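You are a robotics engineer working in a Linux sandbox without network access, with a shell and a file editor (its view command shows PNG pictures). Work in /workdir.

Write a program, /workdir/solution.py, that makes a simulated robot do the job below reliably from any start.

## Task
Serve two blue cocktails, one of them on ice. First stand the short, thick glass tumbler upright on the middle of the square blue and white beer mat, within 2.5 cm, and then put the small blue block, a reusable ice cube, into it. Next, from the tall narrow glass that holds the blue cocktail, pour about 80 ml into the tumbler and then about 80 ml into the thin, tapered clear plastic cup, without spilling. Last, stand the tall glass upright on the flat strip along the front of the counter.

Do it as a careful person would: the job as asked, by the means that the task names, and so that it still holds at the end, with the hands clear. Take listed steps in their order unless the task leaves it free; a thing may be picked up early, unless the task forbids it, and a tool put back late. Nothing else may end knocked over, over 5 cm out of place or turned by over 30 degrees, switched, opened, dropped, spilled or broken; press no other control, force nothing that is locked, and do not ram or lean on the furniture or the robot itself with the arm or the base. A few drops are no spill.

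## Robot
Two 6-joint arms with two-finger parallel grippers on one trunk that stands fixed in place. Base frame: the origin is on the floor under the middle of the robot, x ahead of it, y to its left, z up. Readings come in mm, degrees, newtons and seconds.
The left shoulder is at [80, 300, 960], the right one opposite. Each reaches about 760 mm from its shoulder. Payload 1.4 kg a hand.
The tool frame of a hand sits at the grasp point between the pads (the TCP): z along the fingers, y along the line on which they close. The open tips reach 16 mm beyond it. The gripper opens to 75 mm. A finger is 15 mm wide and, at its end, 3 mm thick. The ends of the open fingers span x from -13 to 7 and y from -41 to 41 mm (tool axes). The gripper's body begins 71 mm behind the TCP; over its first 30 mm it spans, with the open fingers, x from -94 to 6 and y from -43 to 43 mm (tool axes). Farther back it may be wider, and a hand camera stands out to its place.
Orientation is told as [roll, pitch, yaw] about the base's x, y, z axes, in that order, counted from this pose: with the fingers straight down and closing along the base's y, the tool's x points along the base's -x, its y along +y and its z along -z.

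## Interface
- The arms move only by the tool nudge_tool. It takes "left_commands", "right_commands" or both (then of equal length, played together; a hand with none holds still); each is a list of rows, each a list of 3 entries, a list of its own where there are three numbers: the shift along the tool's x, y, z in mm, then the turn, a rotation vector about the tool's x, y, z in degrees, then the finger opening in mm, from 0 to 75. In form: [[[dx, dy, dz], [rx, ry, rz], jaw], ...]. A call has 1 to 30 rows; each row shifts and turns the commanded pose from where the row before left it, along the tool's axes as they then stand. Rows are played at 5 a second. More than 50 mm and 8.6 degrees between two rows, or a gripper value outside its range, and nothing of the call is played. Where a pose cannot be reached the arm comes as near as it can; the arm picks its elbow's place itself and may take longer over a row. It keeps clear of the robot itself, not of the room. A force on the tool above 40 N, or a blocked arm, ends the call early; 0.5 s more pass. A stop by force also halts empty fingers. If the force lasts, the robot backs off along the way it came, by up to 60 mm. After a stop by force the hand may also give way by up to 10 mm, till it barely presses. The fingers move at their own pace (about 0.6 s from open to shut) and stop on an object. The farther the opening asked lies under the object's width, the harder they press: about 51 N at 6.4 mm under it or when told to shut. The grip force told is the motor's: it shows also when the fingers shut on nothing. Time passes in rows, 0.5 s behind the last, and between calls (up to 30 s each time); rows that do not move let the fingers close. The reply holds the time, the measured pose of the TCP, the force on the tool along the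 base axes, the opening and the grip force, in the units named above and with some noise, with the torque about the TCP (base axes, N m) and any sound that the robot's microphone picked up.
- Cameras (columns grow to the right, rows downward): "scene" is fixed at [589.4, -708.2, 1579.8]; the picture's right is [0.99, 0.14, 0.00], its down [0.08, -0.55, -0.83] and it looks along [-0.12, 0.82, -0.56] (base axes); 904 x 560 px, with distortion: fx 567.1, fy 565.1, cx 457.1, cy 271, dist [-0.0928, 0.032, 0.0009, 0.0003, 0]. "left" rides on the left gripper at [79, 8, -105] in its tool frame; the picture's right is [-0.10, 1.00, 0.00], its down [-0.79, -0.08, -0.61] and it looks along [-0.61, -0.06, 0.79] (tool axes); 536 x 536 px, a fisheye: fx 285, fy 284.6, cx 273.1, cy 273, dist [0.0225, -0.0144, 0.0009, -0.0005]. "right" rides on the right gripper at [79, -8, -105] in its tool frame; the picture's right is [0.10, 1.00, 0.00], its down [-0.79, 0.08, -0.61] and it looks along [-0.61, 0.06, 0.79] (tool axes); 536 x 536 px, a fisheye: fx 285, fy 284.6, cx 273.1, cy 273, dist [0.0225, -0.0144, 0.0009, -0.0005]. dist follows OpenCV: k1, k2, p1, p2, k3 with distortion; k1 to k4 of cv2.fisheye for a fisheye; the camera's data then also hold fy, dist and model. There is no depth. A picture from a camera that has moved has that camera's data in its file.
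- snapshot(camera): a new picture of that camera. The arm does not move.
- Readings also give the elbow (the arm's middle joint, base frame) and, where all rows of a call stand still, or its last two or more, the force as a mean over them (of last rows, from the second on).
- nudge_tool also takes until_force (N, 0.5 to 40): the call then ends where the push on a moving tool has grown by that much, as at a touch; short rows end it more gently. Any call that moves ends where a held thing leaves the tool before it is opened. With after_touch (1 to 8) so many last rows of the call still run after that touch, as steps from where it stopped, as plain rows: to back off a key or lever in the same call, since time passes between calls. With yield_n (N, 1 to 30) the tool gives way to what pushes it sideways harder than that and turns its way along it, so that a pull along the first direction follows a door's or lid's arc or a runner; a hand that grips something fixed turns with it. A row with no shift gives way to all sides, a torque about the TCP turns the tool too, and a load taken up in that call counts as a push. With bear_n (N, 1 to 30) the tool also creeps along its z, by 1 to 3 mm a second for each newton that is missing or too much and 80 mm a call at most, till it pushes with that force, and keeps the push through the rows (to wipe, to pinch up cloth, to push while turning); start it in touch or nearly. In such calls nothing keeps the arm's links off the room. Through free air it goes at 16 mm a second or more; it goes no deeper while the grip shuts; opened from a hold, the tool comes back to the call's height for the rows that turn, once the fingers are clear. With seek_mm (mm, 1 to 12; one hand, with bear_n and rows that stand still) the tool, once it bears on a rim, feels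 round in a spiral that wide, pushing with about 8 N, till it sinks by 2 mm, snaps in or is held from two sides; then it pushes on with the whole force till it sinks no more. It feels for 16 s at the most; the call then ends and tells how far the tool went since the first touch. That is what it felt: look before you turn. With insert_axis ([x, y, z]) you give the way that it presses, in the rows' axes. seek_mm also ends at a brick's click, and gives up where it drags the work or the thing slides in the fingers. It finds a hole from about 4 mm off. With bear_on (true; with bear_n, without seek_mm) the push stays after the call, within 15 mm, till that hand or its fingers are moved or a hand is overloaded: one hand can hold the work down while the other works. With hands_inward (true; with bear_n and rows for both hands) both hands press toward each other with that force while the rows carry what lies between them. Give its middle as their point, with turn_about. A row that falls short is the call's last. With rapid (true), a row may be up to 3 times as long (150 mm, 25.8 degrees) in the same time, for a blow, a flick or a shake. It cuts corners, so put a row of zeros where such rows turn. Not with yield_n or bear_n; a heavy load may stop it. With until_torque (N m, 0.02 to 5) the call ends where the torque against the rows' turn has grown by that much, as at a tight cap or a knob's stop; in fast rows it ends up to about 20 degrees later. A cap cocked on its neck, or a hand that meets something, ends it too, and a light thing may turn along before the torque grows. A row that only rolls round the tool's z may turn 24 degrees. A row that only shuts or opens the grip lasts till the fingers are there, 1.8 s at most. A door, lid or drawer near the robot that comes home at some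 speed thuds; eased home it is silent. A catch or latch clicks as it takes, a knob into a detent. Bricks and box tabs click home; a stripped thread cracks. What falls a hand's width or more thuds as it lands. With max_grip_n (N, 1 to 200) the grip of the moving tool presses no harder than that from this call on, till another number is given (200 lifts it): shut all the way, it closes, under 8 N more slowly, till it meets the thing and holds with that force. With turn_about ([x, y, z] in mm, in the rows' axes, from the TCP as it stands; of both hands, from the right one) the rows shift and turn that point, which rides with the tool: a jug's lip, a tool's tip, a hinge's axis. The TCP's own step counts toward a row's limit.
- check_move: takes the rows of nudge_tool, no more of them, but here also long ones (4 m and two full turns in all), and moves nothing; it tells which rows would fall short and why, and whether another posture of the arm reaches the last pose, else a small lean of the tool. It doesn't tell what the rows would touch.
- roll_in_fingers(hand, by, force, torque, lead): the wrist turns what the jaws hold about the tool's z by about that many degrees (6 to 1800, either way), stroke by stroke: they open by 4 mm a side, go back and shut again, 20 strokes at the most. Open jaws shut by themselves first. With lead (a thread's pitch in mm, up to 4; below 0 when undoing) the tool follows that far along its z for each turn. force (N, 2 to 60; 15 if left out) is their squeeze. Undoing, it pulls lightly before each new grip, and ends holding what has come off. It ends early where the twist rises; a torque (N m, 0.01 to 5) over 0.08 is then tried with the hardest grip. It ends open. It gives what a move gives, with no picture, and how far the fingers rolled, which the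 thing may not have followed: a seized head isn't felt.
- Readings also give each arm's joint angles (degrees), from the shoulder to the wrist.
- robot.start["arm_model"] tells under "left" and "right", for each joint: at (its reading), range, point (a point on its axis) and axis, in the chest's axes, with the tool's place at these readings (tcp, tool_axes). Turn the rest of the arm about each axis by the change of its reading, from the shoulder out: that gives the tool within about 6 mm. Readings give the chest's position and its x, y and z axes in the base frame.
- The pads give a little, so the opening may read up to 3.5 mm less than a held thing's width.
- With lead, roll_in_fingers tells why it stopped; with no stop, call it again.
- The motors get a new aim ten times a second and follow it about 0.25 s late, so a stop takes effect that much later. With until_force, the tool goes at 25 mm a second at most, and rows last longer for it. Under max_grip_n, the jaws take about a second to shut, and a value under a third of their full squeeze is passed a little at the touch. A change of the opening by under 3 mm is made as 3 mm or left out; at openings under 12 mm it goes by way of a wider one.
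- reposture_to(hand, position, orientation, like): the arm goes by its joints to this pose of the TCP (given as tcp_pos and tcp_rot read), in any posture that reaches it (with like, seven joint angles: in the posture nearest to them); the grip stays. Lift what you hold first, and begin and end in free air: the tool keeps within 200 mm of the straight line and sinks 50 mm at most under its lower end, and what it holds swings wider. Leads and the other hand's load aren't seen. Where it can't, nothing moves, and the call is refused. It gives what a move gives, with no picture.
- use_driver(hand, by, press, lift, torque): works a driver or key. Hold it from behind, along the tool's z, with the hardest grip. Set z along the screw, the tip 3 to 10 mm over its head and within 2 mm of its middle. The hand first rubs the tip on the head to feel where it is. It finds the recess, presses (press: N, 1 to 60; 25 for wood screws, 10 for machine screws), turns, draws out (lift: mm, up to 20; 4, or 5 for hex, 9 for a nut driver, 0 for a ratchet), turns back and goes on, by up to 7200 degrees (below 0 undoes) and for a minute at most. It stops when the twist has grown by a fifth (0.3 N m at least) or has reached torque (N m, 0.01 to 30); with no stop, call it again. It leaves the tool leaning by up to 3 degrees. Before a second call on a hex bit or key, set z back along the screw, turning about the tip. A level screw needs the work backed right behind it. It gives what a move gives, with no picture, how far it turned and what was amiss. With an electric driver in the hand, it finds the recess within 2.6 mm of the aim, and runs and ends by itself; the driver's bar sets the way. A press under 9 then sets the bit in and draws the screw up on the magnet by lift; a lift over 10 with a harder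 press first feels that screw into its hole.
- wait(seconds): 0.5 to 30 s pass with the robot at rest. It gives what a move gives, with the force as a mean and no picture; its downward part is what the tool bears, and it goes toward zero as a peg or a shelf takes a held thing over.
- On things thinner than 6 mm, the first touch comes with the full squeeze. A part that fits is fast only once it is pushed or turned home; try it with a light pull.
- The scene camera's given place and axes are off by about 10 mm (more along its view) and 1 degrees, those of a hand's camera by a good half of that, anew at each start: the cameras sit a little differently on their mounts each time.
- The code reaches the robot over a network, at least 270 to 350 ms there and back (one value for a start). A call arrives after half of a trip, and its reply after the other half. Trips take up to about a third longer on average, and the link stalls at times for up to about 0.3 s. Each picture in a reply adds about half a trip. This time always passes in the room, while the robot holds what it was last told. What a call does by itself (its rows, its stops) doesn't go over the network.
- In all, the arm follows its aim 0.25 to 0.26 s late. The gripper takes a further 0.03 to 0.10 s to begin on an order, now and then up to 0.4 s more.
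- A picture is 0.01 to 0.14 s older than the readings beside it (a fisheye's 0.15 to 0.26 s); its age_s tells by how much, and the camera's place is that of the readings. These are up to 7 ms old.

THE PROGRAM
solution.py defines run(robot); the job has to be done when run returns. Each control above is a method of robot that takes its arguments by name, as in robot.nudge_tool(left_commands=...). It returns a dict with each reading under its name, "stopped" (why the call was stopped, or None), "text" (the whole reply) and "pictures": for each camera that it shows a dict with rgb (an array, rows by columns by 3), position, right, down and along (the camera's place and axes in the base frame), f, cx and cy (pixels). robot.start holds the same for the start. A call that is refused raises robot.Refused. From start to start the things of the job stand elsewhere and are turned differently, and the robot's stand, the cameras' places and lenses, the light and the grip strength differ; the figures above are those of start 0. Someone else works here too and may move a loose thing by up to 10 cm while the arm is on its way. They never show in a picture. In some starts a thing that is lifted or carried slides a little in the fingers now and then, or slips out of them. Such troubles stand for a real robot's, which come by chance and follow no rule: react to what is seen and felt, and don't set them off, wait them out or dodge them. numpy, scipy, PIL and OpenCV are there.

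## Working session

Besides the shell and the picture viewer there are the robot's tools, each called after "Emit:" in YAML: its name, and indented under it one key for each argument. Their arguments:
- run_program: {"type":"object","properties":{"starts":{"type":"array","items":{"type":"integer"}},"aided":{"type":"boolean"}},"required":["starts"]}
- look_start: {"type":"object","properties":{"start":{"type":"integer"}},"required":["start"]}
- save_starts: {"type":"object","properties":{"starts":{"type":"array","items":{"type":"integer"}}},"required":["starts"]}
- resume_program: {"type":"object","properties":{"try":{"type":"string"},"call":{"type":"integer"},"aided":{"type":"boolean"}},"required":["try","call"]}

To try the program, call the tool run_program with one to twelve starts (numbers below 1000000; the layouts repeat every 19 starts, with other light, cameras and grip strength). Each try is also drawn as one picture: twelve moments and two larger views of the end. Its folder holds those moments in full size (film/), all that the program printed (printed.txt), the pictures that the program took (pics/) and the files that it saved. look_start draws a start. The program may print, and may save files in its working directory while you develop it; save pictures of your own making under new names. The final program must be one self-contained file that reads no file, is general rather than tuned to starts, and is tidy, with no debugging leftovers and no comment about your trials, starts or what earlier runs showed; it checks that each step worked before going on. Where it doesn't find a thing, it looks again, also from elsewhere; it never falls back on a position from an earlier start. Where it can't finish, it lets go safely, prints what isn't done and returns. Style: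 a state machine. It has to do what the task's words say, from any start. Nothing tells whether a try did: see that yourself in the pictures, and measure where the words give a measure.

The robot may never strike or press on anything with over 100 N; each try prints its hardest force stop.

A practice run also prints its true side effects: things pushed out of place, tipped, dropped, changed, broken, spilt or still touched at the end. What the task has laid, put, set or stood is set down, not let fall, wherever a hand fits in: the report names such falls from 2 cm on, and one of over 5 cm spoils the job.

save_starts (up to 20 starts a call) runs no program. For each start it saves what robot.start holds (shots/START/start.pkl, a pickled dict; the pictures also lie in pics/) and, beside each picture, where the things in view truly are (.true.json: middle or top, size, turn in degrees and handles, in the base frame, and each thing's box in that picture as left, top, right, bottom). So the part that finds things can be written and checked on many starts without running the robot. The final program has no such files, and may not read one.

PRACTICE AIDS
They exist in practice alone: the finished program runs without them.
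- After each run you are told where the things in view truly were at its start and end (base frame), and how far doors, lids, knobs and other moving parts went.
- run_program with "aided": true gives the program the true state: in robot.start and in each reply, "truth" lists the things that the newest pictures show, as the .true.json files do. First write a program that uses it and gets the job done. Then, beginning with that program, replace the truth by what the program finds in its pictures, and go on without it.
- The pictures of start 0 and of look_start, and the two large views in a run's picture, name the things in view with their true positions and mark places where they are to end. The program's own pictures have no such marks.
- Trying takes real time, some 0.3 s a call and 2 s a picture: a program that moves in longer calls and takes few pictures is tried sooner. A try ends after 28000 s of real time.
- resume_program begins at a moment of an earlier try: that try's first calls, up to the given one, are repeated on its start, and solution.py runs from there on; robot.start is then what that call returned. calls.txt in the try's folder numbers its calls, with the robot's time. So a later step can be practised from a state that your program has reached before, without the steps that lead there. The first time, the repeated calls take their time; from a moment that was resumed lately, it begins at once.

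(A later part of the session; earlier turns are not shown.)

```bash
cd /workdir/dev; cat > ttip.py <<'E'
"""each pour: aimed tilt, reached tilt, changes of the glass's seat and of the offsets"""
from util import *
from scipy.spatial.transform import Rotation as Ro
import re
m=module()
for run in sorted(glob.glob('/workdir/runs/'+sys.argv[1]+'*')):
    log=pickle.load(open(run+'/log.pkl','rb')); out=[]; ref=None
    for i,r in enumerate(log):
        if r['call']!='wait' or 'tip_glass' not in r['tag']: continue
        c=[c for c in r['hands'] if r['hands'][c]['load']][0]; H=r['hands'][c]; L=m.Load(*H['load'])
        R0=type('R',(),{})(); R0.start=dict(log[0]); R0.start['pictures']={c:load(f'{run}/pics/000_{c}.png')}
        h=m.Hand(R0,c,1 if c=='left' else -1); h.reading=r; h.offsets=H['offsets']; A=h.pose()[1]
        j=next(j for j in range(i,len(log)) if log[j]['volume']!=r['volume']); V=log[j]['volume']; L2=m.Load(*log[j]['hands'][c]['load'])
        ref=ref or (L,H['offsets']); h.offsets=ref[1]; fixed=ref[0].tilt(h.pose()[1]); b=m.brimming_tilt(V)
        out.append('%3.0f>%3.0f e%+.1f lag %.1f %.1f fix %.1f'%(r['volume'],V,L.tilt(A)-L.tilt(H['aim'][1]),L.tilt(A)-b,L2.tilt(A)-b,fixed-b))
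    if out: print(run.split('/')[-1][4:].ljust(8),' | '.join(out))
E
python3 ttip.py 011; python3 -c "
from util import *
m=module(); print([(v,round(m.brimming_tilt(v),1)) for v in (200,150,140,120,110,70,60,40,30,20)])"
```

```text
start1   196>141 e+0.3 lag 1.9 1.8 fix 1.9 | 141>112 e+0.1 lag 1.5 1.6 fix 1.6 | 112> 63 e-0.5 lag 1.6 1.8 fix 1.6 |  63> 37 e-0.0 lag 2.6 2.6 fix 1.7
start12  192>138 e+0.1 lag 1.8 1.6 fix 1.8 | 138>119 e-0.6 lag 1.7 1.5 fix 2.1 | 117> 55 e+0.2 lag 0.6 2.4 fix 2.7 |  55> 39 e+0.1 lag 2.9 2.5 fix 2.2
start13  192>136 e+0.2 lag 1.8 1.7 fix 1.8 | 136>116 e-0.5 lag 1.7 1.7 fix 2.0 | 118> 63 e+0.1 lag 1.6 1.5 fix 1.8 |  63> 41 e-0.3 lag 1.7 1.5 fix 2.1
start14  192>143 e+0.1 lag 2.3 2.4 fix 2.3 | 143>102 e+0.6 lag 2.1 2.2 fix 1.8 | 108> 39 e+0.3 lag 0.6 1.3 fix 1.5 |  39> 26 e+0.1 lag 1.1 2.1 fix 2.0
start16  206>156 e+0.3 lag 2.4 2.7 fix 2.4 | 156>126 e-0.0 lag 2.7 2.3 fix 2.4 | 126> 71 e+0.0 lag 2.0 2.8 fix 2.6 |  71> 42 e-0.0 lag 2.3 2.5 fix 2.2
start18  198>142 e+0.0 lag 1.6 1.5 fix 1.6 | 138>117 e-0.3 lag 1.2 1.3 fix 1.3 | 117> 68 e+0.1 lag 1.9 1.8 fix 2.0 |  68> 39 e+0.2 lag 2.4 2.2 fix 2.6
start2   195>131 e+0.2 lag 0.9 1.7 fix 0.9 | 130>109 e-0.1 lag 1.1 1.0 fix 0.9 | 110> 72 e+0.2 lag 3.0 1.9 fix 3.2 |  73> 36 e+0.0 lag 2.9 2.8 fix 3.4
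start5   194>146 e-0.3 lag 2.0 2.1 fix 2.0 | 145>115 e+0.1 lag 2.4 2.0 fix 2.6 | 117> 61 e+0.2 lag 2.0 3.5 fix 3.4 |  59> 32 e+0.0 lag 3.0 3.4 fix 2.3
start6   195>140 e+0.5 lag 2.1 1.9 fix 2.1 | 136>114 e-0.2 lag 1.7 1.7 fix 1.9 | 112> 63 e+0.2 lag 2.3 1.8 fix 2.9 |  61> 35 e-0.1 lag 2.3 2.6 fix 3.5
start9   191>142 e-0.1 lag 2.2 2.3 fix 2.2 | 141>111 e-0.1 lag 2.4 2.7 fix 2.3 | 114> 58 e-0.1 lag 2.3 1.8 fix 3.4 |  58> 20 e+0.2 lag 0.1 1.2 fix 2.0
[(200, 62.6), (150, 69.0), (140, 70.0), (120, 72.2), (110, 73.2), (70, 77.6), (60, 78.8), (40, 81.3), (30, 82.7), (20, 84.2)]
```

```bash
cd /workdir && wc -l src/*.py && cat dev/mk.sh && cat src/a_head.py src/b_view.py
```

```text
   79 src/a_head.py
   88 src/b_view.py
  294 src/c_shapes.py
   54 src/d_fingers.py
   71 src/e_arm.py
  243 src/f_hand.py
  114 src/g_map.py
  214 src/h_plan.py
  103 src/i_level.py
  233 src/j_crew.py
  300 src/k_job.py
 1793 total
#!/bin/bash
cd /workdir; cat src/*.py dev/devlog.py dev/$1.py > solution.py; python3 -m py_compile solution.py
"""Serve two blue cocktails, one of them on ice. Lengths are in mm, angles in degrees."""
import copy
import itertools
from typing import NamedTuple

import cv2
import numpy as np
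from scipy.linalg import block_diag
from scipy.spatial.transform import Rotation

UP = np.array([0.0, 0.0, 1.0])
FINGERS_DOWN = np.diag([-1.0, 1.0, -1.0])
COUNTER = 900.0
WORK_AREA = np.array([[320.0, -650.0], [830.0, 650.0]])


class Setback(Exception):
    """A step did not go as planned."""


def turn(vector):
    """Rotation matrix for a rotation vector in degrees."""
    return cv2.Rodrigues(np.radians(np.asarray(vector, float)))[0]


def turn_vector(matrix):
    return Rotation.from_matrix(matrix).as_rotvec(degrees=True)


def heading(azimuth):
    a = np.radians(azimuth)
    return np.stack([np.cos(a), np.sin(a), np.zeros_like(a)], -1)


def bearing(vector):
    return np.degrees(np.arctan2(vector[..., 1], vector[..., 0]))


def flat_distance(a, b):
    return float(np.hypot(a[0] - b[0], a[1] - b[1]))


def at_height(point, z):
    return np.array([point[0], point[1], z], float)


def around(point, reach):
    """The corners of a square region on the counter."""
    return point[:2] + np.array([[-reach], [reach]])


def attitude(azimuth, pitch):
    """Tool axes with the fingers `pitch` off straight down, pointing towards `azimuth`."""
    azimuth, pitch = np.broadcast_arrays(np.asarray(azimuth, float), np.radians(pitch))
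    ahead, sine, cosine = heading(azimuth), np.sin(pitch)[..., None], np.cos(pitch)[..., None]
    return np.stack([-cosine * ahead - sine * UP, heading(azimuth + 90), sine * ahead - cosine * UP], -1)


def posed(points, position, axes):
    """Points given in a frame's axes, for one pose of that frame or for many."""
    return position[..., None, :] + points @ np.swapaxes(axes, -1, -2)


def combinations(*choices):
    """One flat array for each choice, together covering all their combinations."""
    return [part.ravel().astype(float) for part in np.meshgrid(*choices, indexing="ij")]


def unit(vectors):
    return vectors / (np.linalg.norm(vectors, axis=-1, keepdims=True) + 1e-12)


def dot(a, b):
    return np.sum(a * b, -1)


def across(vectors):
    """Unit normals of directions in a picture."""
    return unit(np.stack([-vectors[..., 1], vectors[..., 0]], -1))


# ---------------------------------------------------------------- pictures

def sample(image, pixels):
    """Bilinear values of a one-channel picture at an array of pixel positions."""
    grid = np.ascontiguousarray(pixels, np.float32).reshape(-1, pixels.shape[-2], 2)
    parts = [cv2.remap(image, grid[i:i + 30000], None, cv2.INTER_LINEAR, borderMode=cv2.BORDER_REPLICATE)
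             for i in range(0, len(grid), 30000)]
    return np.concatenate(parts).reshape(pixels.shape[:-1])


class View:
    """One picture with its lens, its pose and the channels in which things are sought."""

    def __init__(self, picture):
        self.position = np.array(picture["position"], float)
        u, _, vt = np.linalg.svd(np.array([picture["right"], picture["down"], picture["along"]], float).T)
        self.axes = u @ vt
        self.focal = np.array([picture["f"], picture.get("fy", picture["f"])], float)
        self.middle = np.array([picture["cx"], picture["cy"]], float)
        self.dist = np.array(picture.get("dist", np.zeros(5)), float)
        self.fisheye = picture.get("model") == "fisheye"
        self.tilt_play = 4.0 if self.fisheye else 0.5
        self.rgb = np.asarray(picture["rgb"])[..., :3].astype(np.float32)
        self.size = np.array(self.rgb.shape[1::-1])
        smooth = cv2.GaussianBlur(self.rgb, (0, 0), 0.6)
        red, green, blue = cv2.split(smooth)
        self.channels = {
            "dark": -np.log(smooth.mean(2) + 12),
            "bright": np.log(smooth.mean(2) + 12),
            "shade": -smooth.mean(2) / (np.percentile(smooth[::8, ::8], 75) + 1),
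            "blue": (blue - red) / (blue + red + 25),
            "not red": -(red / (cv2.dilate(cv2.blur(red, (5, 5)), np.ones((15, 15))) + 20)) ** 2,
        }
        self.usable = np.zeros(self.rgb.shape[:2], np.uint8)
        self.usable[3:-3, 3:-3] = 1
        if self.fisheye:
            rows, cols = np.indices(self.usable.shape)
            self.usable[np.hypot(cols - self.middle[0], rows - self.middle[1]) > 1.1 * self.focal[0]] = 0

    def lens(self, points):
        """Pixels of points given in the camera's axes."""
        x, y, z = np.moveaxis(points, -1, 0)
        k = self.dist.tolist()
        if self.fisheye:
            r = np.hypot(x, y) + 1e-9
            t = np.arctan2(r, z)
            s = t * t
            gain = t * (1 + s * (k[0] + s * (k[1] + s * (k[2] + s * k[3])))) / r
            a, b = x * gain, y * gain
        else:
            z = np.maximum(z, 1.0)
            x, y = x / z, y / z
            s = np.minimum(x * x + y * y, 2.0)
            gain = 1 + s * (k[0] + s * (k[1] + s * k[4]))
            a = x * gain + 2 * k[2] * x * y + k[3] * (s + 2 * x * x)
            b = y * gain + k[2] * (s + 2 * y * y) + 2 * k[3] * x * y
        return np.stack([a, b], -1) * self.focal.astype(a.dtype) + self.middle.astype(a.dtype)

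    def project(self, points):
        return self.lens((points - self.position.astype(points.dtype)) @ self.axes.astype(points.dtype))

    def rays(self, pixels):
        """Unit directions, in the base frame, of the rays through pixels."""
        wanted = (np.asarray(pixels, float) - self.middle) / self.focal
        flat = wanted.copy()
        for _ in range(8):
            r = np.linalg.norm(flat, axis=-1, keepdims=True) + 1e-12
            if self.fisheye:
                ray = np.concatenate([flat / r * np.sin(r), np.cos(r)], -1)
            else:
                ray = np.concatenate([flat, np.ones_like(r)], -1)
            flat = flat + wanted - (self.lens(ray) - self.middle) / self.focal
        return unit(ray) @ self.axes.T

    def sees(self, pixels):
        index = np.clip(np.rint(pixels).astype(int), 0, self.size - 1)
        return self.usable[index[..., 1], index[..., 0]] > 0

    def hide(self, pixels, margin=4):
        """Marks the convex hull of some pixels as not to be used."""
        hull = cv2.convexHull(np.rint(np.clip(pixels, -2000, 2000)).astype(np.int32))
        cv2.fillConvexPoly(self.usable, hull, 0)
        cv2.polylines(self.usable, [hull], True, 0, 2 * margin)

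    def pixel_size(self, point):
        return float(np.linalg.norm(point - self.position) / self.focal[0])
```

```bash
cd /workdir && cat src/c_shapes.py src/d_fingers.py
```

```text
# ---------------------------------------------------------------- shapes and their outlines

class Shape:
    """A thing standing on the counter. Its place is (x, y, z of its foot, yaw)."""

    channel = "dark"
    line_width = 0.0      # width of the line that is traced; 0 for a step edge
    contrast = 0.1        # a response of this size counts as clearly seen
    radius = height = foot = weight = 0.0
    lowest_view = 20.0    # the least angle from above at which a hand's camera can measure it
    farthest_view = 460.0
    lifts = (-16, 0, 16)  # the seeming heights at which a hand's camera seeks it
    yaws, yaw_play = (0.0,), 0.001
    slack = 2.0           # pixels by which a searched place may miss the line

    def outline(self, eye):
        """Points and tangents of the outline, in the thing's own axes, seen from `eye`."""
        raise NotImplementedError

    def hull(self):
        """Points on an upright cylinder around the thing, in its own axes."""
        angles, heights = combinations(np.arange(12) * 30.0, np.linspace(0, self.height, 2 + int(self.height / 40)))
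        return self.radius * heading(angles) + heights[:, None] * UP

    def flank(self, view, foot):
        """Pixels from the middle of the traced line to its clear background."""
        return 0.5 * self.line_width / view.pixel_size(foot + self.height * UP) + 1.6 if self.line_width else 1.0

    def response(self, before, here, after):
        return here - (before + after) / 2 if self.line_width else before - after

    def clearness(self, before, here, after):
        strength = here - np.maximum(before, after) if self.line_width else before - after
        return np.clip(strength / self.contrast, 0, 1)

    def marks(self, view, pixels, normals, traced):
        """How surely the outline shows at each of its fitted pixels."""
        return traced

    def measurable(self, view, places):
        """Whether a camera is near and high enough for measuring the thing at some places."""
        rays = view.position - places[..., :3] - self.height * UP
        steep = unit(rays)[..., 2] > np.sin(np.radians(self.lowest_view - 2))
        return steep & (np.linalg.norm(rays, axis=-1) < self.farthest_view) | (not view.fisheye)

    def reaches(self, view):
        """How far to look for the outline in each round of a fit, in pixels."""
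        return (8, 5, 3, 2, 1.5) if view.fisheye else (3, 2, 1.5)

    def scores(self, view, places):
        return line_scores(view, self, places, self.slack)

    def candidates(self, view, region, heights, count=5):
        """The most promising and mutually distinct places in a region."""
        step = 1.6 * self.slack * view.pixel_size(at_height(region.mean(0), heights[0] + self.height))
        places = np.stack(combinations(*(np.arange(*span, step) for span in region.T), heights, self.yaws), 1)
        places = places[view.sees(view.project(places[:, :3] + self.height * UP)) & self.measurable(view, places)]
        if not len(places):
            return []
        scores, best = self.scores(view, places), []
        for _ in range(count):
            best.append(places[np.argmax(scores)])
            scores[np.linalg.norm(places[:, :3] - best[-1][:3], axis=1) < 9] = -1
        return best


class Vessel(Shape):
    """A glass or cup, recognised by the dark ring of its rim."""

    def __init__(self, radius, height, ring, line_width, contrast, foot=0.0, weight=0.0):
        self.radius, self.height, self.ring, self.foot, self.weight = radius, height, ring, foot, weight
        self.line_width, self.contrast = line_width, contrast

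    def outline(self, eye, count=72):
        angles = np.arange(count) * 360.0 / count
        return self.ring * heading(angles) + (self.height - 0.5) * UP, heading(angles + 90)


class Cup(Vessel):
    """The plastic cup. Its thin rim shows dark or bright, and it may stand in the bright collar of a carrier."""

    slack, lowest_view, farthest_view, lifts = 0.8, 22.0, 380.0, (-18, -9, 0, 9, 18)

    def __init__(self):
        super().__init__(radius=41.0, height=75.0, ring=41.0, line_width=1.2, contrast=0.05, foot=-5.0)
        self.collar = Vessel(radius=34.0, height=4.0, ring=33.5, line_width=4.0, contrast=0.05)
        self.collar.channel = "bright"

    def response(self, before, here, after):
        return np.abs(here - (before + after) / 2)

    def clearness(self, before, here, after):
        strength = np.maximum(here - np.maximum(before, after), 0.7 * (np.minimum(before, after) - here))
        return np.clip(strength / self.contrast, 0, 1)

    def marks(self, view, pixels, normals, traced):
        """Only a thin dark line that lies right on the ring counts, and best so on an even ground."""
        steps = np.arange(-20, 21) / 4
        profile = profiles(view, self, pixels, normals, steps, np.arange(-3, 4))
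        before, here, after = profile[:, 1:26], profile[:, 8:33], profile[:, 15:40]
        best = np.arange(len(pixels)), np.argmax(here - (before + after) / 2, 1)
        marks = (np.abs(best[1] - 12) <= 3) * np.clip((here - np.maximum(before, after))[best] / 0.02, 0, 1)
        return (0.12 + marks * np.where(np.abs(profile[:, 0] - profile[:, -1]) < 0.15, 1, 0.5)) * view.sees(pixels)

    def scores(self, view, places):
        return line_scores(view, self, places, self.slack) + 0.5 * line_scores(view, self.collar, places, 1.5)


class Mat(Shape):
    """The beer mat, recognised by its printed blue frame."""

    channel, line_width, contrast = "blue", 5.0, 0.12
    radius, height, frame = 66.0, 2.0, 39.3
    yaws, yaw_play, slack = np.arange(8) * 11.25, 30.0, 3.5

    def outline(self, eye):
        out = heading(np.repeat(np.arange(4) * 90.0, 12))
        along = np.cross(UP, out)
        return self.frame * out + np.tile(np.linspace(-31, 31, 12), 4)[:, None] * along + self.height * UP, along


class Cube(Shape):
    """The ice cube, recognised by its blue silhouette."""

    channel, contrast = "not red", 0.12
    radius, height, half, rounding = 32.0, 45.0, 22.5, 2.3
    yaw_play, weight, lowest_view = 30.0, 0.8, 10.0

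    def outline(self, eye):
        middle, core = self.half * UP, self.half - self.rounding
        points, tangents = [], []
        for i, j in itertools.combinations(range(3), 2):
            for a, b in itertools.product((-1, 1), repeat=2):
                first, second = a * np.eye(3)[i], b * np.eye(3)[j]
                facing = [(eye - middle) @ n > self.half for n in (first, second)]
                if facing[0] == facing[1]:
                    continue
                along, edge = np.cross(first, second), middle + core * (first + second)
                out = unit(np.cross(along, edge - eye))
                if out @ (first + second) < 0:
                    along, out = -along, -out
                points.append(edge + self.rounding * out + np.linspace(-18, 18, 12)[:, None] * along)
                tangents.append(np.tile(-along, (12, 1)))
        return np.concatenate(points), np.concatenate(tangents)

    def candidates(self, view, region, heights, count=3):
        """Places under the blue patches that are nearest in size to the cube, each at several yaws."""
        blue = cv2.morphologyEx((view.channels["blue"] > 0.17) * view.usable, cv2.MORPH_OPEN, np.ones((7, 7)))
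        _, _, stats, middles = cv2.connectedComponentsWithStats(blue)
        patches = []
        for area, ray in zip(stats[1:, 4], view.rays(middles[1:])):
            middle = view.position + ray * (heights.mean() + self.half - view.position[2]) / ray[2]
            misfit = abs(np.log(area * view.pixel_size(middle) ** 2 / 3000))
            if ray[2] < 0 and misfit < 1.2 and np.all((region[0] < middle[:2]) & (middle[:2] < region[1])):
                patches.append((misfit, *middle))
        return [np.array([x, y, z - self.half, yaw]) for _, x, y, z in sorted(patches)[:count] for yaw in (0, 30, 60)]

    def hull(self):
        return np.stack(combinations(*[np.linspace(-self.half, self.half, 3)] * 3), 1) + self.half * UP

    def reaches(self, view):
        return (14, 8, 4, 2, 1.5) if view.fisheye else (5, 3, 2, 1.5)


TUMBLER = Vessel(radius=40.0, height=92.0, ring=38.8, line_width=2.8, contrast=0.15, weight=2.6)
GLASS = Vessel(radius=32.0, height=150.0, ring=31.0, line_width=2.0, contrast=0.15, weight=5.2)
CUP, MAT, CUBE = Cup(), Mat(), Cube()
SHAPES = {"mat": MAT, "cube": CUBE, "glass": GLASS, "tumbler": TUMBLER, "cup": CUP}


def profiles(view, shape, pixels, normals, steps, spread=(-1, 0, 1)):
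    """The picture across an outline at each of its pixels, averaged a little way along it."""
    path = pixels[:, None] + steps[None, :, None] * normals[:, None]
    return np.mean([sample(view.channels[shape.channel], path + k * across(normals)[:, None]) for k in spread], 0)


def trace(view, shape, pixels, normals, reach, flank):
    """For each outline point: the offset along its normal to the best line or edge, and how clear that is."""
    side = int(round(2 * flank))
    steps = np.arange(-int(2 * reach) - 2 * side - 1, int(2 * reach) + 2 * side + 2) / 2
    profile = profiles(view, shape, pixels, normals, steps)
    triple, steps = (profile[:, :-2 * side], profile[:, side:-side], profile[:, 2 * side:]), steps[side:-side]
    response, clearness = shape.response(*triple), shape.clearness(*triple)
    merit = response * (0.3 + clearness) * (1 - 0.3 * (steps / (reach + 1)) ** 2)
    best = np.arange(len(pixels)), side + np.argmax(merit[:, side:-side], 1)
    near = np.abs(steps - steps[best[1], None]) <= side / 2 + 0.5
    mass = near * (np.maximum(response - 0.4 * response[best][:, None], 0) + 1e-9)
    return mass @ steps / mass.sum(1), clearness[best] * view.sees(pixels)


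def solve(residuals, start, weights, spread, centre, scale):
    """Robust least squares; each unknown is also drawn to `centre`. Returns the unknowns and their covariance."""
    x = np.array(start, float)
    for _ in range(4):
        r = residuals(x)
        slope = np.stack([(residuals(x + 0.01 * e) - r) / 0.01 for e in np.eye(len(x))], 1)
        w = weights / (1 + (r / scale) ** 2) ** 2 / scale ** 2
        covariance = np.linalg.inv(slope.T @ (slope * w[:, None]) + np.diag(spread ** -2.0))
        x -= covariance @ (slope.T @ (w * r) + (x - centre) * spread ** -2.0)
    return x, covariance


class Sighting(NamedTuple):
    place: np.ndarray        # x, y, z of the foot, yaw
    tilt: np.ndarray         # seeming tilt about x and y
    covariance: np.ndarray   # of x, y, z and the tilt
    score: float             # share of the visible outline that was found


def fit_outline(view, shape, pose_for, start, spread, reaches):
    """Fits the unknowns from which pose_for() makes a shape's foot and axes to the shape's outline in a picture.

    Returns them, their covariance and the share of the visible outline that was found.
    """
    x = start

    def pixels_for(local, x):
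        return view.project(posed(local, *pose_for(x)))

    for reach in reaches:
        foot, axes = pose_for(x)
        local, tangents = shape.outline((view.position - foot) @ axes)
        pixels = pixels_for(local, x)
        normals = across(pixels_for(local + 0.1 * tangents, x) - pixels)
        offsets, weights = trace(view, shape, pixels, normals, reach, shape.flank(view, foot))
        targets = pixels + offsets[:, None] * normals

        def residuals(x):
            return dot(pixels_for(local, x) - targets, normals)

        x, covariance = solve(residuals, x, weights, spread, start, 0.5 + 0.3 * reach)
    marks = shape.marks(view, pixels_for(local, x), normals, weights * (np.abs(residuals(x)) < 1.0))
    return x, covariance, float(marks.sum() / max(np.sum(view.sees(pixels)), 0.7 * len(pixels)))


def fit(view, shape, place):
    """Fits a standing shape to a picture. It may seem raised and tilted, as from a camera whose pose is off."""
    def pose_for(x):
        axes = turn([x[4], x[5], 0]) @ turn([0, 0, x[3]])
        return x[:3] + shape.height * (UP - axes[:, 2]), axes

    spread = np.array([50, 50, 20, shape.yaw_play, view.tilt_play, view.tilt_play], float)
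    x, covariance, score = fit_outline(view, shape, pose_for, np.r_[place, 0.0, 0.0], spread, shape.reaches(view))
    return Sighting(x[:4], x[4:], np.delete(np.delete(covariance, 3, 0), 3, 1), score)


def line_maps(view, shape, flank, slack, window):
    """How clearly a line runs through each pixel of a window, for twelve directions."""
    (left, top), (right, bottom) = window
    image = view.channels[shape.channel][top:bottom, left:right]
    maps = []

    def shifted(picture, by):
        return cv2.warpAffine(picture, np.float32([[1, 0, by[0]], [0, 1, by[1]]]), picture.shape[::-1],
                              borderMode=cv2.BORDER_REPLICATE)

    for normal in heading(np.arange(12) * 15.0)[:, :2]:
        along = 1.3 * np.array([normal[1], -normal[0]])
        smooth = (image + shifted(image, along) + shifted(image, -along)) / 3
        ridge = shape.clearness(shifted(smooth, -flank * normal), smooth, shifted(smooth, flank * normal))
        maps.append(np.max([shifted(ridge, k * normal) for k in np.linspace(-slack, slack, 2 * int(slack) + 3)], 0))
    return np.stack(maps) * view.usable[top:bottom, left:right]


def line_scores(view, shape, places, slack):
    """How much of a shape that is drawn in lines shows at each of many places."""
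    local, tangents = (part[::2].astype(np.float32) for part in shape.outline(None))
    forward, left = (heading(places[:, 3:] + k).astype(np.float32) for k in (0, 90))
    pixels = view.project(places[:, None, :3].astype(np.float32) + local[:, :1] * forward + local[:, 1:2] * left
                          + local[:, 2:] * UP.astype(np.float32))
    along = np.roll(pixels, -1, 1) - np.roll(pixels, 1, 1)
    direction = np.rint(np.degrees(np.arctan2(along[..., 0], -along[..., 1])) / 15).astype(int) % 12
    index = np.clip(np.rint(pixels).astype(int), 0, view.size - 1)
    window = np.maximum(index.min((0, 1)) - 8, 0), np.minimum(index.max((0, 1)) + 8, view.size)
    maps = line_maps(view, shape, shape.flank(view, np.median(places, 0)[:3]), slack, window)
    index -= window[0]
    return maps[direction, index[..., 1], index[..., 0]].mean(1)


def find(view, shape, region, lifts, leeway, expected=None):
    """Sightings of an upright shape within a region ((x, y) to (x, y)) or at an expected place, the best first.

    It is sought at the given `lifts` above its true height, and may turn out to seem `leeway` above or below it.
    """
    level = COUNTER + shape.foot
    places = shape.candidates(view, np.array(region, float), level + np.array(lifts, float))
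    if expected is not None:
        places.append(expected)
    sightings = [fit(view, shape, place) for place in places]
    return sorted((s for s in sightings
                   if abs(s.place[2] - level) < leeway and np.hypot(*s.tilt) < 11 and shape.measurable(view, s.place)),
                  key=lambda s: 0.15 * abs(s.place[2] - level) / leeway - s.score)


# ---------------------------------------------------------------- the gripper's own shape

# The outline of one finger as its camera sees it: x, y from the pad, z in tool axes.
FINGER_EDGE = np.array([[6, 21.7, -45], [6, 7.4, -10.8], [6, 2.7, 16], [6, 0, 16], [-6.7, 0, 16], [-35.8, 0, -25]])
FINGER = np.array([[x, y, z] for z, wide, thick in ((16, -7, 3), (2, -17, 5.5), (-11, -26, 7.5), (-25, -42, 13),
                                                    (-48, -90, 23), (-71, -94, 25))
                   for x in (6, (6 + wide) / 2, wide) for y in (0, thick)], float)
PALM = np.stack(combinations(np.linspace(-94, 8, 5), np.linspace(-48, 48, 5), (-62, -101)), 1)
# Balls (x, y, z, radius) around the gripper's motor, the camera and the camera's bracket.
BALLS = np.array([[-44, 0, -120, 40], [-44, 0, -160, 42], [79, 0, -105, 18], [50, 0, -117, 14], [20, 0, -128, 14]], float)
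MIRROR = np.array([1, -1, 1])


class Silhouette(Shape):
    channel, contrast = "shade", 0.25


def both_fingers(points, opening):
    points = points + [0, opening / 2, 0]
    return np.concatenate([points, points * MIRROR])


def find_mount(view, opening):
    """How a hand's camera is shifted and turned on its mount, from the fingers in a view posed in tool axes.

    Also returns the share of the fingers' outline that was found.
    """
    counts = (10, 6, 2, 4, 10)
    edges = list(zip(FINGER_EDGE, FINGER_EDGE[1:], counts))
    points = both_fingers(np.concatenate([np.linspace(a, b, n + 2)[1:-1] for a, b, n in edges]), opening)
    tangents = np.concatenate([np.tile(unit(b - a), (n, 1)) for a, b, n in edges])
    tangents = np.concatenate([tangents, -tangents * MIRROR])

    def pixels_for(x, points=points):
        return view.lens((points - view.position - x[:3]) @ view.axes @ turn(x[3:]))

    x = np.zeros(6)
    normals = across(pixels_for(x, points + 0.1 * tangents) - pixels_for(x))
    shifts = np.stack(combinations(*[np.arange(-16, 16.1, 2)] * 3), 1)
    pixels, dark = view.lens((points - view.position - shifts[:, None]) @ view.axes), view.channels["dark"]
    steps = sample(dark, pixels - 2.5 * normals) - sample(dark, pixels + 2.5 * normals)
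    x[:3] = shifts[np.argmax(np.clip(steps, -0.5, 0.5).mean(1))]
    for reach in (5, 3, 2):
        pixels = pixels_for(x)
        offsets, weights = trace(view, Silhouette(), pixels, normals, reach, 1.0)
        targets = pixels + offsets[:, None] * normals

        def residuals(x):
            return dot(pixels_for(x) - targets, normals)

        x, _ = solve(residuals, x, weights, np.array([6, 6, 6, 0.4, 0.4, 0.4]), np.zeros(6), 0.5 + 0.3 * reach)
    return x[:3], turn(x[3:]), float(np.mean(weights * (np.abs(residuals(x)) < 1.0)))
```

```bash
cd /workdir && cat src/e_arm.py src/f_hand.py src/g_map.py
```

```text
# ---------------------------------------------------------------- arms

class Arm:
    """Closed-form kinematics of one arm, for many tool poses at once."""

    STIFFNESS = np.array([80.0, 80.0, 90.0, 10.0, 10.0, 10.0]) * 1000   # N mm per radian, of each joint

    def __init__(self, model, chest, side):
        joints = [i for i, axis in enumerate(model["axis"]) if np.any(axis)]
        points, axes = np.array(model["point"])[joints] + chest, np.array(model["axis"])[joints]
        wrist = points[4] + axes[4] * ((points[5] - points[4]) @ axes[4])
        tcp, tool = np.array(model["tcp"]) + chest, np.array(model["tool_axes"]).T
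        self.side = side
        self.base = at_height(points[0], points[1][2])
        self.links = np.linalg.norm(np.diff([self.base, points[1], points[2], points[3], wrist], axis=0), axis=1)
        self.wrist = (wrist - tcp) @ tool
        self.limits = np.array(model["range"], float)[joints]
        self.zero = np.zeros(6)
        self.zero = np.array(model["at"])[joints] - self.posture(tcp, tool)[0]
        self.limits[2, 0] = self.zero[2] + 12   # keeps the elbow from straightening

    def posture(self, position, axes):
        """Joint angles, points on the joints' axes, and those axes. Too far a pose gives a stretched arm."""
        offset, upper, fore, drop = self.links
        wrist = position + axes @ self.wrist
        out = unit((wrist - self.base) * [1, 1, 0])
        left, finger, closing = np.cross(UP, out), axes[..., 2], axes[..., 1]
        down = unit(finger - left * dot(finger, left)[..., None])
        shoulder, bend = self.base + offset * out, wrist - drop * down
        span = np.linalg.norm(bend - shoulder, axis=-1)

        def from_vertical(vector):
            return np.arctan2(dot(vector, out), vector[..., 2]) % (2 * np.pi)

        def corner(a, b, opposite):
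            return np.arccos(np.clip((a * a + b * b - opposite * opposite) / (2 * a * b), -1, 1))

        lean, flex = from_vertical(bend - shoulder) - corner(upper, span, fore), np.pi - corner(upper, fore, span)
        elbow = shoulder + upper * (np.sin(lean)[..., None] * out + np.cos(lean)[..., None] * UP)
        hinge = np.cross(down, left)
        angles = np.degrees(np.stack([
            -self.side * np.arctan2(out[..., 1], out[..., 0]), lean, flex, from_vertical(down) - lean - flex,
            self.side * np.arcsin(np.clip(dot(finger, left), -1, 1)),
            -self.side * np.arctan2(dot(closing, hinge), dot(closing, np.cross(hinge, finger)))], -1))
        points = np.stack([self.base + 0 * wrist, shoulder, elbow, bend, wrist, wrist], -2)
        lines = np.stack([-self.side * UP + 0 * wrist, left, left, left, self.side * hinge, -self.side * finger], -2)
        return angles + self.zero, points, lines

    def ease(self, angles):
        """How far joint angles lie inside the arm's range; below 0 they are out of reach."""
        return np.minimum(angles - self.limits[:, 0], self.limits[:, 1] - angles).min(-1)

    def pose(self, angles):
        """Position and axes of the tool at these joint angles."""
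        offset, upper, fore, drop = self.links
        swing, lean, flex, bend, fold, roll = np.moveaxis(np.radians(angles - self.zero)[..., None], -2, 0)
        out = heading(-self.side * np.degrees(swing[..., 0]))
        left = np.cross(UP, out)
        first, second, down = (np.sin(a) * out + np.cos(a) * UP for a in (lean, lean + flex, lean + flex + bend))
        finger, hinge = np.cos(fold) * down + np.sin(self.side * fold) * left, np.cross(down, left)
        closing = np.cos(roll) * np.cross(hinge, finger) - np.sin(self.side * roll) * hinge
        axes = np.stack([np.cross(closing, finger), closing, finger], -1)
        return self.base + offset * out + upper * first + fore * second + drop * down - axes @ self.wrist, axes

    def give(self, position, axes, weight, centre):
        """How far each joint gives way under a weight (N) that hangs at `centre` (tool axes)."""
        _, points, lines = self.posture(position, axes)
        levers = np.cross(lines, (position + axes @ centre)[..., None, :] - points)[..., 2]
        return np.degrees(-np.asarray(weight)[..., None] * levers / self.STIFFNESS)


# ---------------------------------------------------------------- hands

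def blend(poses, marks, at):
    """Poses in between a list of poses that are reached at the given marks."""
    positions, axes = (np.array(part) for part in zip(*poses))
    leg = np.clip(np.searchsorted(marks, at) - 1, 0, len(poses) - 2)
    share = ((at - marks[leg]) / (marks[leg + 1] - marks[leg]))[:, None]
    turns = Rotation.from_matrix(np.swapaxes(axes[:-1], 1, 2) @ axes[1:]).as_rotvec()
    return (positions[leg] + share * (positions[leg + 1] - positions[leg]),
            axes[leg] @ Rotation.from_rotvec(share * turns[leg]).as_matrix())


def timing(poses, speed, rate):
    """When each of a list of poses is reached, at `speed` mm and `rate` degrees a unit of time."""
    legs = [max(np.linalg.norm(b[0] - a[0]) / speed, np.linalg.norm(turn_vector(a[1].T @ b[1])) / rate, 1e-6)
            for a, b in zip(poses, poses[1:])]
    return np.r_[0, np.cumsum(legs)]


def raised(pose, by):
    return pose[0] + by * UP, pose[1]


class Load(NamedTuple):
    """A thing in the fingers."""
    name: str
    foot: np.ndarray   # the middle of its foot, in tool axes
    axes: np.ndarray   # its own axes, in tool axes
    pitch: float       # the tool's pitch at which it is about upright
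    width: float       # the opening as read on it

    def hull(self):
        return posed(SHAPES[self.name].hull(), self.foot, self.axes)

    def centre(self):
        return self.foot + 0.36 * SHAPES[self.name].height * self.axes[:, 2]

    def lean(self):
        """The turn that would right it while the tool is at its pitch and points along x."""
        return np.degrees(np.cross(attitude(0, self.pitch) @ self.axes[:, 2], UP))

    def upright(self, azimuth):
        """The tool's axes at which it is upright, with the fingers towards `azimuth`."""
        return attitude(azimuth, 0) @ FINGERS_DOWN @ turn(self.lean()) @ attitude(0, self.pitch)

    def tilt(self, axes):
        """How far it is from upright while the tool has these axes."""
        return float(np.degrees(np.arccos(np.clip(axes[2] @ self.axes[:, 2], -1, 1))))


class Hand:
    """One arm with its gripper and camera. Poses are true ones; the arm's flaws are made up for in here.

    Its offsets are the true joint angles less the read ones, followed by a shift of the whole arm.
    """

    ROW = 0.2   # seconds
    HOP = np.outer([0.25, 0.5, 0.75, 1, 0.75, 0.48, 0.25, 0.09, 0], [0, -1.6, -1.6, -1.6, 0, 0])
    doubt = np.diag([1.0, 1.0, 1.2, 3.0, 3.0, 2.5, 5.0, 5.0, 4.0]) ** 2
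    noise = np.array([1.5, 1.5, 0.6])

    def __init__(self, robot, name, side):
        self.robot, self.name, self.side, self.reading = robot, name, side, robot.start
        self.arm = Arm(robot.start["arm_model"][name], np.array(robot.start["chest position"]), side)
        self.offsets = np.zeros(9)
        self.trim = np.zeros(6)   # joint angles that are added to the command against friction
        self.load, self.weight, self.centre = None, 0.0, np.zeros(3)
        self.opening = 75.0
        self.aim = self.command = position, axes = self.read_pose()
        self.blank = view = View(robot.start["pictures"][name])
        self.stated_mount = self.mount = (view.position - position) @ axes, axes.T @ view.axes

    # -- where it is

    def read_pose(self):
        rotation = Rotation.from_euler("xyz", self.reading[self.name + "_tcp_rot"], degrees=True)
        return np.array(self.reading[self.name + "_tcp_pos"], float), rotation.as_matrix() @ FINGERS_DOWN

    def true_pose(self, read, offsets):
        position, axes = self.arm.pose(self.arm.posture(*read)[0] + offsets[:6])
        return position + offsets[6:], axes

    def pose(self):
        return self.true_pose(self.read_pose(), self.offsets)

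    def angles(self, positions, axes):
        """The joint angles that are read at true poses."""
        return self.arm.posture(positions - self.offsets[6:], axes)[0] - self.offsets[:6]

    def correct(self, offsets):
        self.aim = self.true_pose(self.arm.pose(self.angles(*self.aim)), offsets)
        self.offsets = offsets

    def width(self):
        return self.reading[self.name + "_grip_width"]

    def lost_load(self):
        return bool(self.load) and self.width() < max(self.load.width - 5, 0.4 * self.load.width)

    def error(self):
        """Shift and turn from where the tool is to where it should be."""
        position, axes = self.pose()
        return self.aim[0] - position, turn_vector(self.aim[1] @ axes.T)

    # -- what it can do

    def ease(self, positions, axes, load):
        angles = self.angles(positions, axes)
        if load:
            angles = angles - self.arm.give(positions, axes, SHAPES[load.name].weight, load.centre())
        return self.arm.ease(angles)

    def body(self, positions, axes, opening):
        """Middles and radii of balls that stand for the gripper and the forearm, at many poses."""
        points = np.concatenate([both_fingers(FINGER, opening), PALM])
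        joints = self.arm.posture(positions, axes)[1]
        elbow, bend = joints[..., 2:3, :], joints[..., 3:4, :]
        forearm = elbow + np.linspace(0, 1, 5)[:, None] * (bend - elbow)
        middles = np.concatenate([posed(np.concatenate([points, BALLS[:, :3]]), positions, axes), forearm], -2)
        return middles, np.r_[np.zeros(len(points)), BALLS[:, 3], np.full(5, 45.0)]

    # -- moving

    def commands(self, positions, axes, weights, trims):
        angles = self.angles(positions, axes) + trims - self.arm.give(positions, axes, weights, self.centre)
        return self.arm.pose(np.clip(angles, *self.arm.limits.T))

    def play(self, positions, axes):
        rows = []
        for position, frame in zip(positions, axes):
            last, last_frame = self.command
            rows.append([((position - last) @ last_frame).tolist(), turn_vector(last_frame.T @ frame).tolist(),
                         float(self.opening)])
            self.command = position, frame
        self.reading = self.robot.nudge_tool(**{self.name + "_commands": rows})
        trouble = self.reading["stopped"] or next((key for key in self.reading if "out of reach" in key), None)
        if trouble:
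            self.stay()
            raise Setback(f"the {self.name} hand was stopped: {trouble}")

    def stay(self):
        """Commands the pose where the tool is outright, as a stop leaves the arm with a command of its own."""
        self.aim, self.trim = self.pose(), np.zeros(6)
        self.command = position, axes = self.commands(*self.aim, self.weight, self.trim)
        orientation = Rotation.from_matrix(axes @ FINGERS_DOWN).as_euler("xyz", degrees=True)
        self.reading = self.robot.reposture_to(hand=self.name, position=position.tolist(),
                                               orientation=orientation.tolist(),
                                               like=list(self.reading[self.name + "_joint angles"]))

    def move(self, poses, speed=150.0, rate=30.0, weight=None, trim=None):
        """Goes smoothly through poses while the borne weight and the trim change to the given ones.

        With a heavy load, each call ends in a small hop: coming from above, friction takes from the arm's sag
        instead of adding to it, and the arm isn't taken for blocked.
        """
        poses = [self.aim, *poses]
        marks = timing(poses, speed * self.ROW, rate * self.ROW)
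        weights = np.array([self.weight, self.weight if weight is None else weight])
        trims = np.array([self.trim, self.trim if trim is None else trim])
        length = max(marks[-1] + np.abs(trims[1] - trims[0]).max() / 2 + abs(weights[1] - weights[0]), 1.0)
        calls = int(np.ceil(length / 22))
        count = int(np.ceil(length / calls)) + 3
        paces = np.minimum(np.minimum(np.arange(count), np.arange(count)[::-1]) + 1, 4.0)
        for call in range(calls):
            shares = (call + np.cumsum(np.r_[paces, np.zeros(5)]) / paces.sum()) / calls
            positions, axes = blend(poses, marks, shares * marks[-1])
            weight, trim = np.interp(shares, [0, 1], weights), trims[0] + shares[:, None] * (trims[1] - trims[0])
            hop = weight[-1] > 3 and self.load and self.load.tilt(axes[-1]) < 30
            if hop:
                trim[-len(self.HOP):] += self.HOP
            rows = slice(None if hop else count)
            self.play(*self.commands(positions[rows], axes[rows], weight[rows], trim[rows]))
            self.aim, self.weight, self.trim = (positions[-1], axes[-1]), weight[-1], trim[-1]

    def settle(self, shift=2.0, angle=1.5, tries=3):
        """Trims the command till the tool is at its aim."""
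        for _ in range(tries):
            off, turned = self.error()
            if np.linalg.norm(off) < shift and np.linalg.norm(turned) < angle:
                break
            lag = self.angles(*self.aim) - self.angles(*self.pose())
            self.move([self.aim], trim=np.clip(self.trim + lag, -6, 6))

    def grip(self, opening):
        self.opening = opening
        self.play([self.command[0]], [self.command[1]])
        return self.width()

    # -- looking

    def camera(self, view, offsets):
        position, axes = self.true_pose(view.read_pose, offsets)
        return position + axes @ self.mount[0], axes @ self.mount[1]

    def pixels(self, points):
        """Where points given in tool axes show in the hand's pictures."""
        return self.blank.lens((points - self.mount[0]) @ self.mount[1])

    def masked(self, view, opening, load):
        """A copy of a view of this hand's camera in which the gripper and a load are left out."""
        view = copy.copy(view)
        view.usable = self.blank.usable.copy()
        parts = np.split(both_fingers(FINGER, opening), 2) + [PALM] + ([load.hull()] if load else [])
        for part in parts:
            view.hide(self.pixels(part))
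        return view

    def look(self):
        """A new view from the hand's camera."""
        view = View(self.robot.snapshot(camera=self.name)["pictures"][self.name])
        axes = view.axes @ self.stated_mount[1].T
        view.eye, view.read_pose = self, (view.position - axes @ self.stated_mount[0], axes)
        view.position, view.axes = self.camera(view, self.offsets)
        return self.masked(view, self.width(), self.load)

    def in_tool_axes(self, view):
        """A copy of a view of this hand's camera that is posed in tool axes and has nothing left out."""
        view = copy.copy(view)
        (view.position, view.axes), view.usable = self.mount, self.blank.usable.copy()
        return view

    def locate_load(self, view):
        """Finds in a view of this hand's camera how the load has slid and swung between the pads."""
        def pose_for(x):
            swing = turn([0, x[2], 0])
            return swing @ self.load.foot + [x[0], x[3], x[1]], swing @ self.load.axes

        view = self.masked(self.in_tool_axes(view), self.width(), None)
        x, _, score = fit_outline(view, SHAPES[self.load.name], pose_for, np.zeros(4), np.array([8, 8, 8, 1.0]),
                                  (24, 16, 10, 4, 2, 1.5))
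        if score > 0.5:
            foot, axes = pose_for(x)
            self.load = self.load._replace(foot=foot, axes=axes)

    def calibrate(self):
        """Finds how the camera sits on its mount. Returns whether the fingers showed well enough."""
        self.mount = self.stated_mount
        shift, twist, score = find_mount(self.in_tool_axes(self.look()), self.width())
        if score > 0.5:
            self.mount = self.mount[0] + shift, self.mount[1] @ twist
        return score > 0.5


# ---------------------------------------------------------------- where things stand

class SceneCamera:
    """The fixed camera. Its offsets are a shift and a turn in its own axes."""

    doubt = np.diag([8.0, 8.0, 16.0, 0.7, 0.7, 0.7]) ** 2
    noise = np.array([2.0, 6.0, 30.0])   # beyond a fit's own: in any direction, along the ray, and in tilt

    def __init__(self, robot):
        self.robot, self.offsets = robot, np.zeros(6)

    def look(self):
        view = View(self.robot.snapshot(camera="scene")["pictures"]["scene"])
        view.eye, view.stated = self, (view.position, view.axes)
        view.position, view.axes = self.camera(view, self.offsets)
        return view

    def camera(self, view, offsets):
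        position, axes = view.stated
        return position + axes @ offsets[:3], axes @ turn(offsets[3:])

    def correct(self, offsets):
        self.offsets = offsets


class Map:
    """A Kalman filter over the things' places and the offsets of each camera or of the arm that bears it."""

    def __init__(self, eyes):
        self.eyes, self.places = eyes, {}
        self.confirmed = set()   # the things that a hand's camera has seen, also those in a hand
        self.covariance = block_diag(*(eye.doubt for eye in eyes), np.eye(2 * len(SHAPES)))
        sizes = [len(eye.doubt) for eye in eyes] + [2] * len(SHAPES)
        self.slots = dict(zip([*eyes, *SHAPES], np.split(np.arange(sum(sizes)), np.cumsum(sizes)[:-1])))

    def put(self, name, place, doubt):
        """Notes a thing's new place, known to about `doubt`."""
        slot = self.slots[name]
        self.covariance[slot] = self.covariance[:, slot] = 0
        self.covariance[slot, slot] = doubt ** 2
        self.places[name] = np.array([place[0], place[1], COUNTER + SHAPES[name].foot, place[3]])

    def forget(self, name):
        self.confirmed.discard(name)
        self.places.pop(name, None)

    def doubt(self, name):
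        slot = self.slots[name]
        return float(np.sqrt(self.covariance[slot, slot].max()))

    def loosen(self, eye, share):
        """Allows for an arm's offsets having changed with its posture or load."""
        self.covariance[np.ix_(self.slots[eye], self.slots[eye])] += share ** 2 * eye.doubt

    def absorb(self, view, name, sighting):
        """Takes a sighting in and corrects the view's pose. Returns False for a sighting that can't be true."""
        eye, hub = view.eye, SHAPES[name].height * UP
        position, axes = view.position, view.axes
        own = np.r_[self.slots[eye], self.slots[name]]
        ray = unit(sighting.place[:3] + hub - position)
        noise = sighting.covariance + block_diag(
            eye.noise[0] ** 2 * np.eye(3) + eye.noise[1] ** 2 * np.outer(ray, ray), eye.noise[2] ** 2 * np.eye(2))

        def seeming(change):
            true_position, true_axes = eye.camera(view, eye.offsets + change[:-2])
            skew = axes @ true_axes.T
            top = self.places[name][:3] + np.r_[change[-2:], 0] + hub
            return np.r_[position + skew @ (top - true_position) - hub, turn_vector(skew)[:2]]

        before = dict(self.places), self.covariance.copy()
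        for moved in (name not in self.places, True):
            if moved:
                self.put(name, sighting.place, 100.0)
            slope = np.zeros((5, len(self.covariance)))
            expected = seeming(np.zeros(len(own)))
            slope[:, own] = np.stack([(seeming(0.01 * e) - expected) / 0.01 for e in np.eye(len(own))], 1)
            surprise = np.r_[sighting.place[:3], sighting.tilt] - expected
            spread = slope @ self.covariance @ slope.T + noise
            if surprise @ np.linalg.solve(spread, surprise) < (40 if moved else 18):
                break
        else:
            self.places, self.covariance = before
            return False
        gain = self.covariance @ slope.T @ np.linalg.inv(spread)
        self.apply(gain @ surprise)
        self.covariance -= gain @ spread @ gain.T
        view.position, view.axes = eye.camera(view, eye.offsets)
        self.places[name][3] = sighting.place[3] + turn_vector(view.axes @ axes.T)[2]
        return True

    def apply(self, change):
        for eye in self.eyes:
            eye.correct(eye.offsets + change[self.slots[eye]])
        for name, place in self.places.items():
            place[:2] += change[self.slots[name]]

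    def top(self, name):
        return self.places[name][:3] + SHAPES[name].height * UP

    def floor(self):
        """The height above which it is safe to be anywhere, as a thing not yet seen may stand anywhere."""
        return COUNTER + max((shape.height for name, shape in SHAPES.items() if name not in self.confirmed), default=0)

    def gaps(self, points, ignore=()):
        """Distance of points from the things that stand on the counter."""
        gaps = np.full(points.shape[:-1], np.inf)
        for name in self.places.keys() - {"mat", *ignore}:
            x, y, z = self.top(name)
            aside = np.hypot(points[..., 0] - x, points[..., 1] - y) - SHAPES[name].radius - min(self.doubt(name), 15)
            above = points[..., 2] - z
            gaps = np.minimum(gaps, np.where((aside > 0) & (above > 0), np.hypot(aside, above), np.maximum(aside, above)))
        return gaps
```

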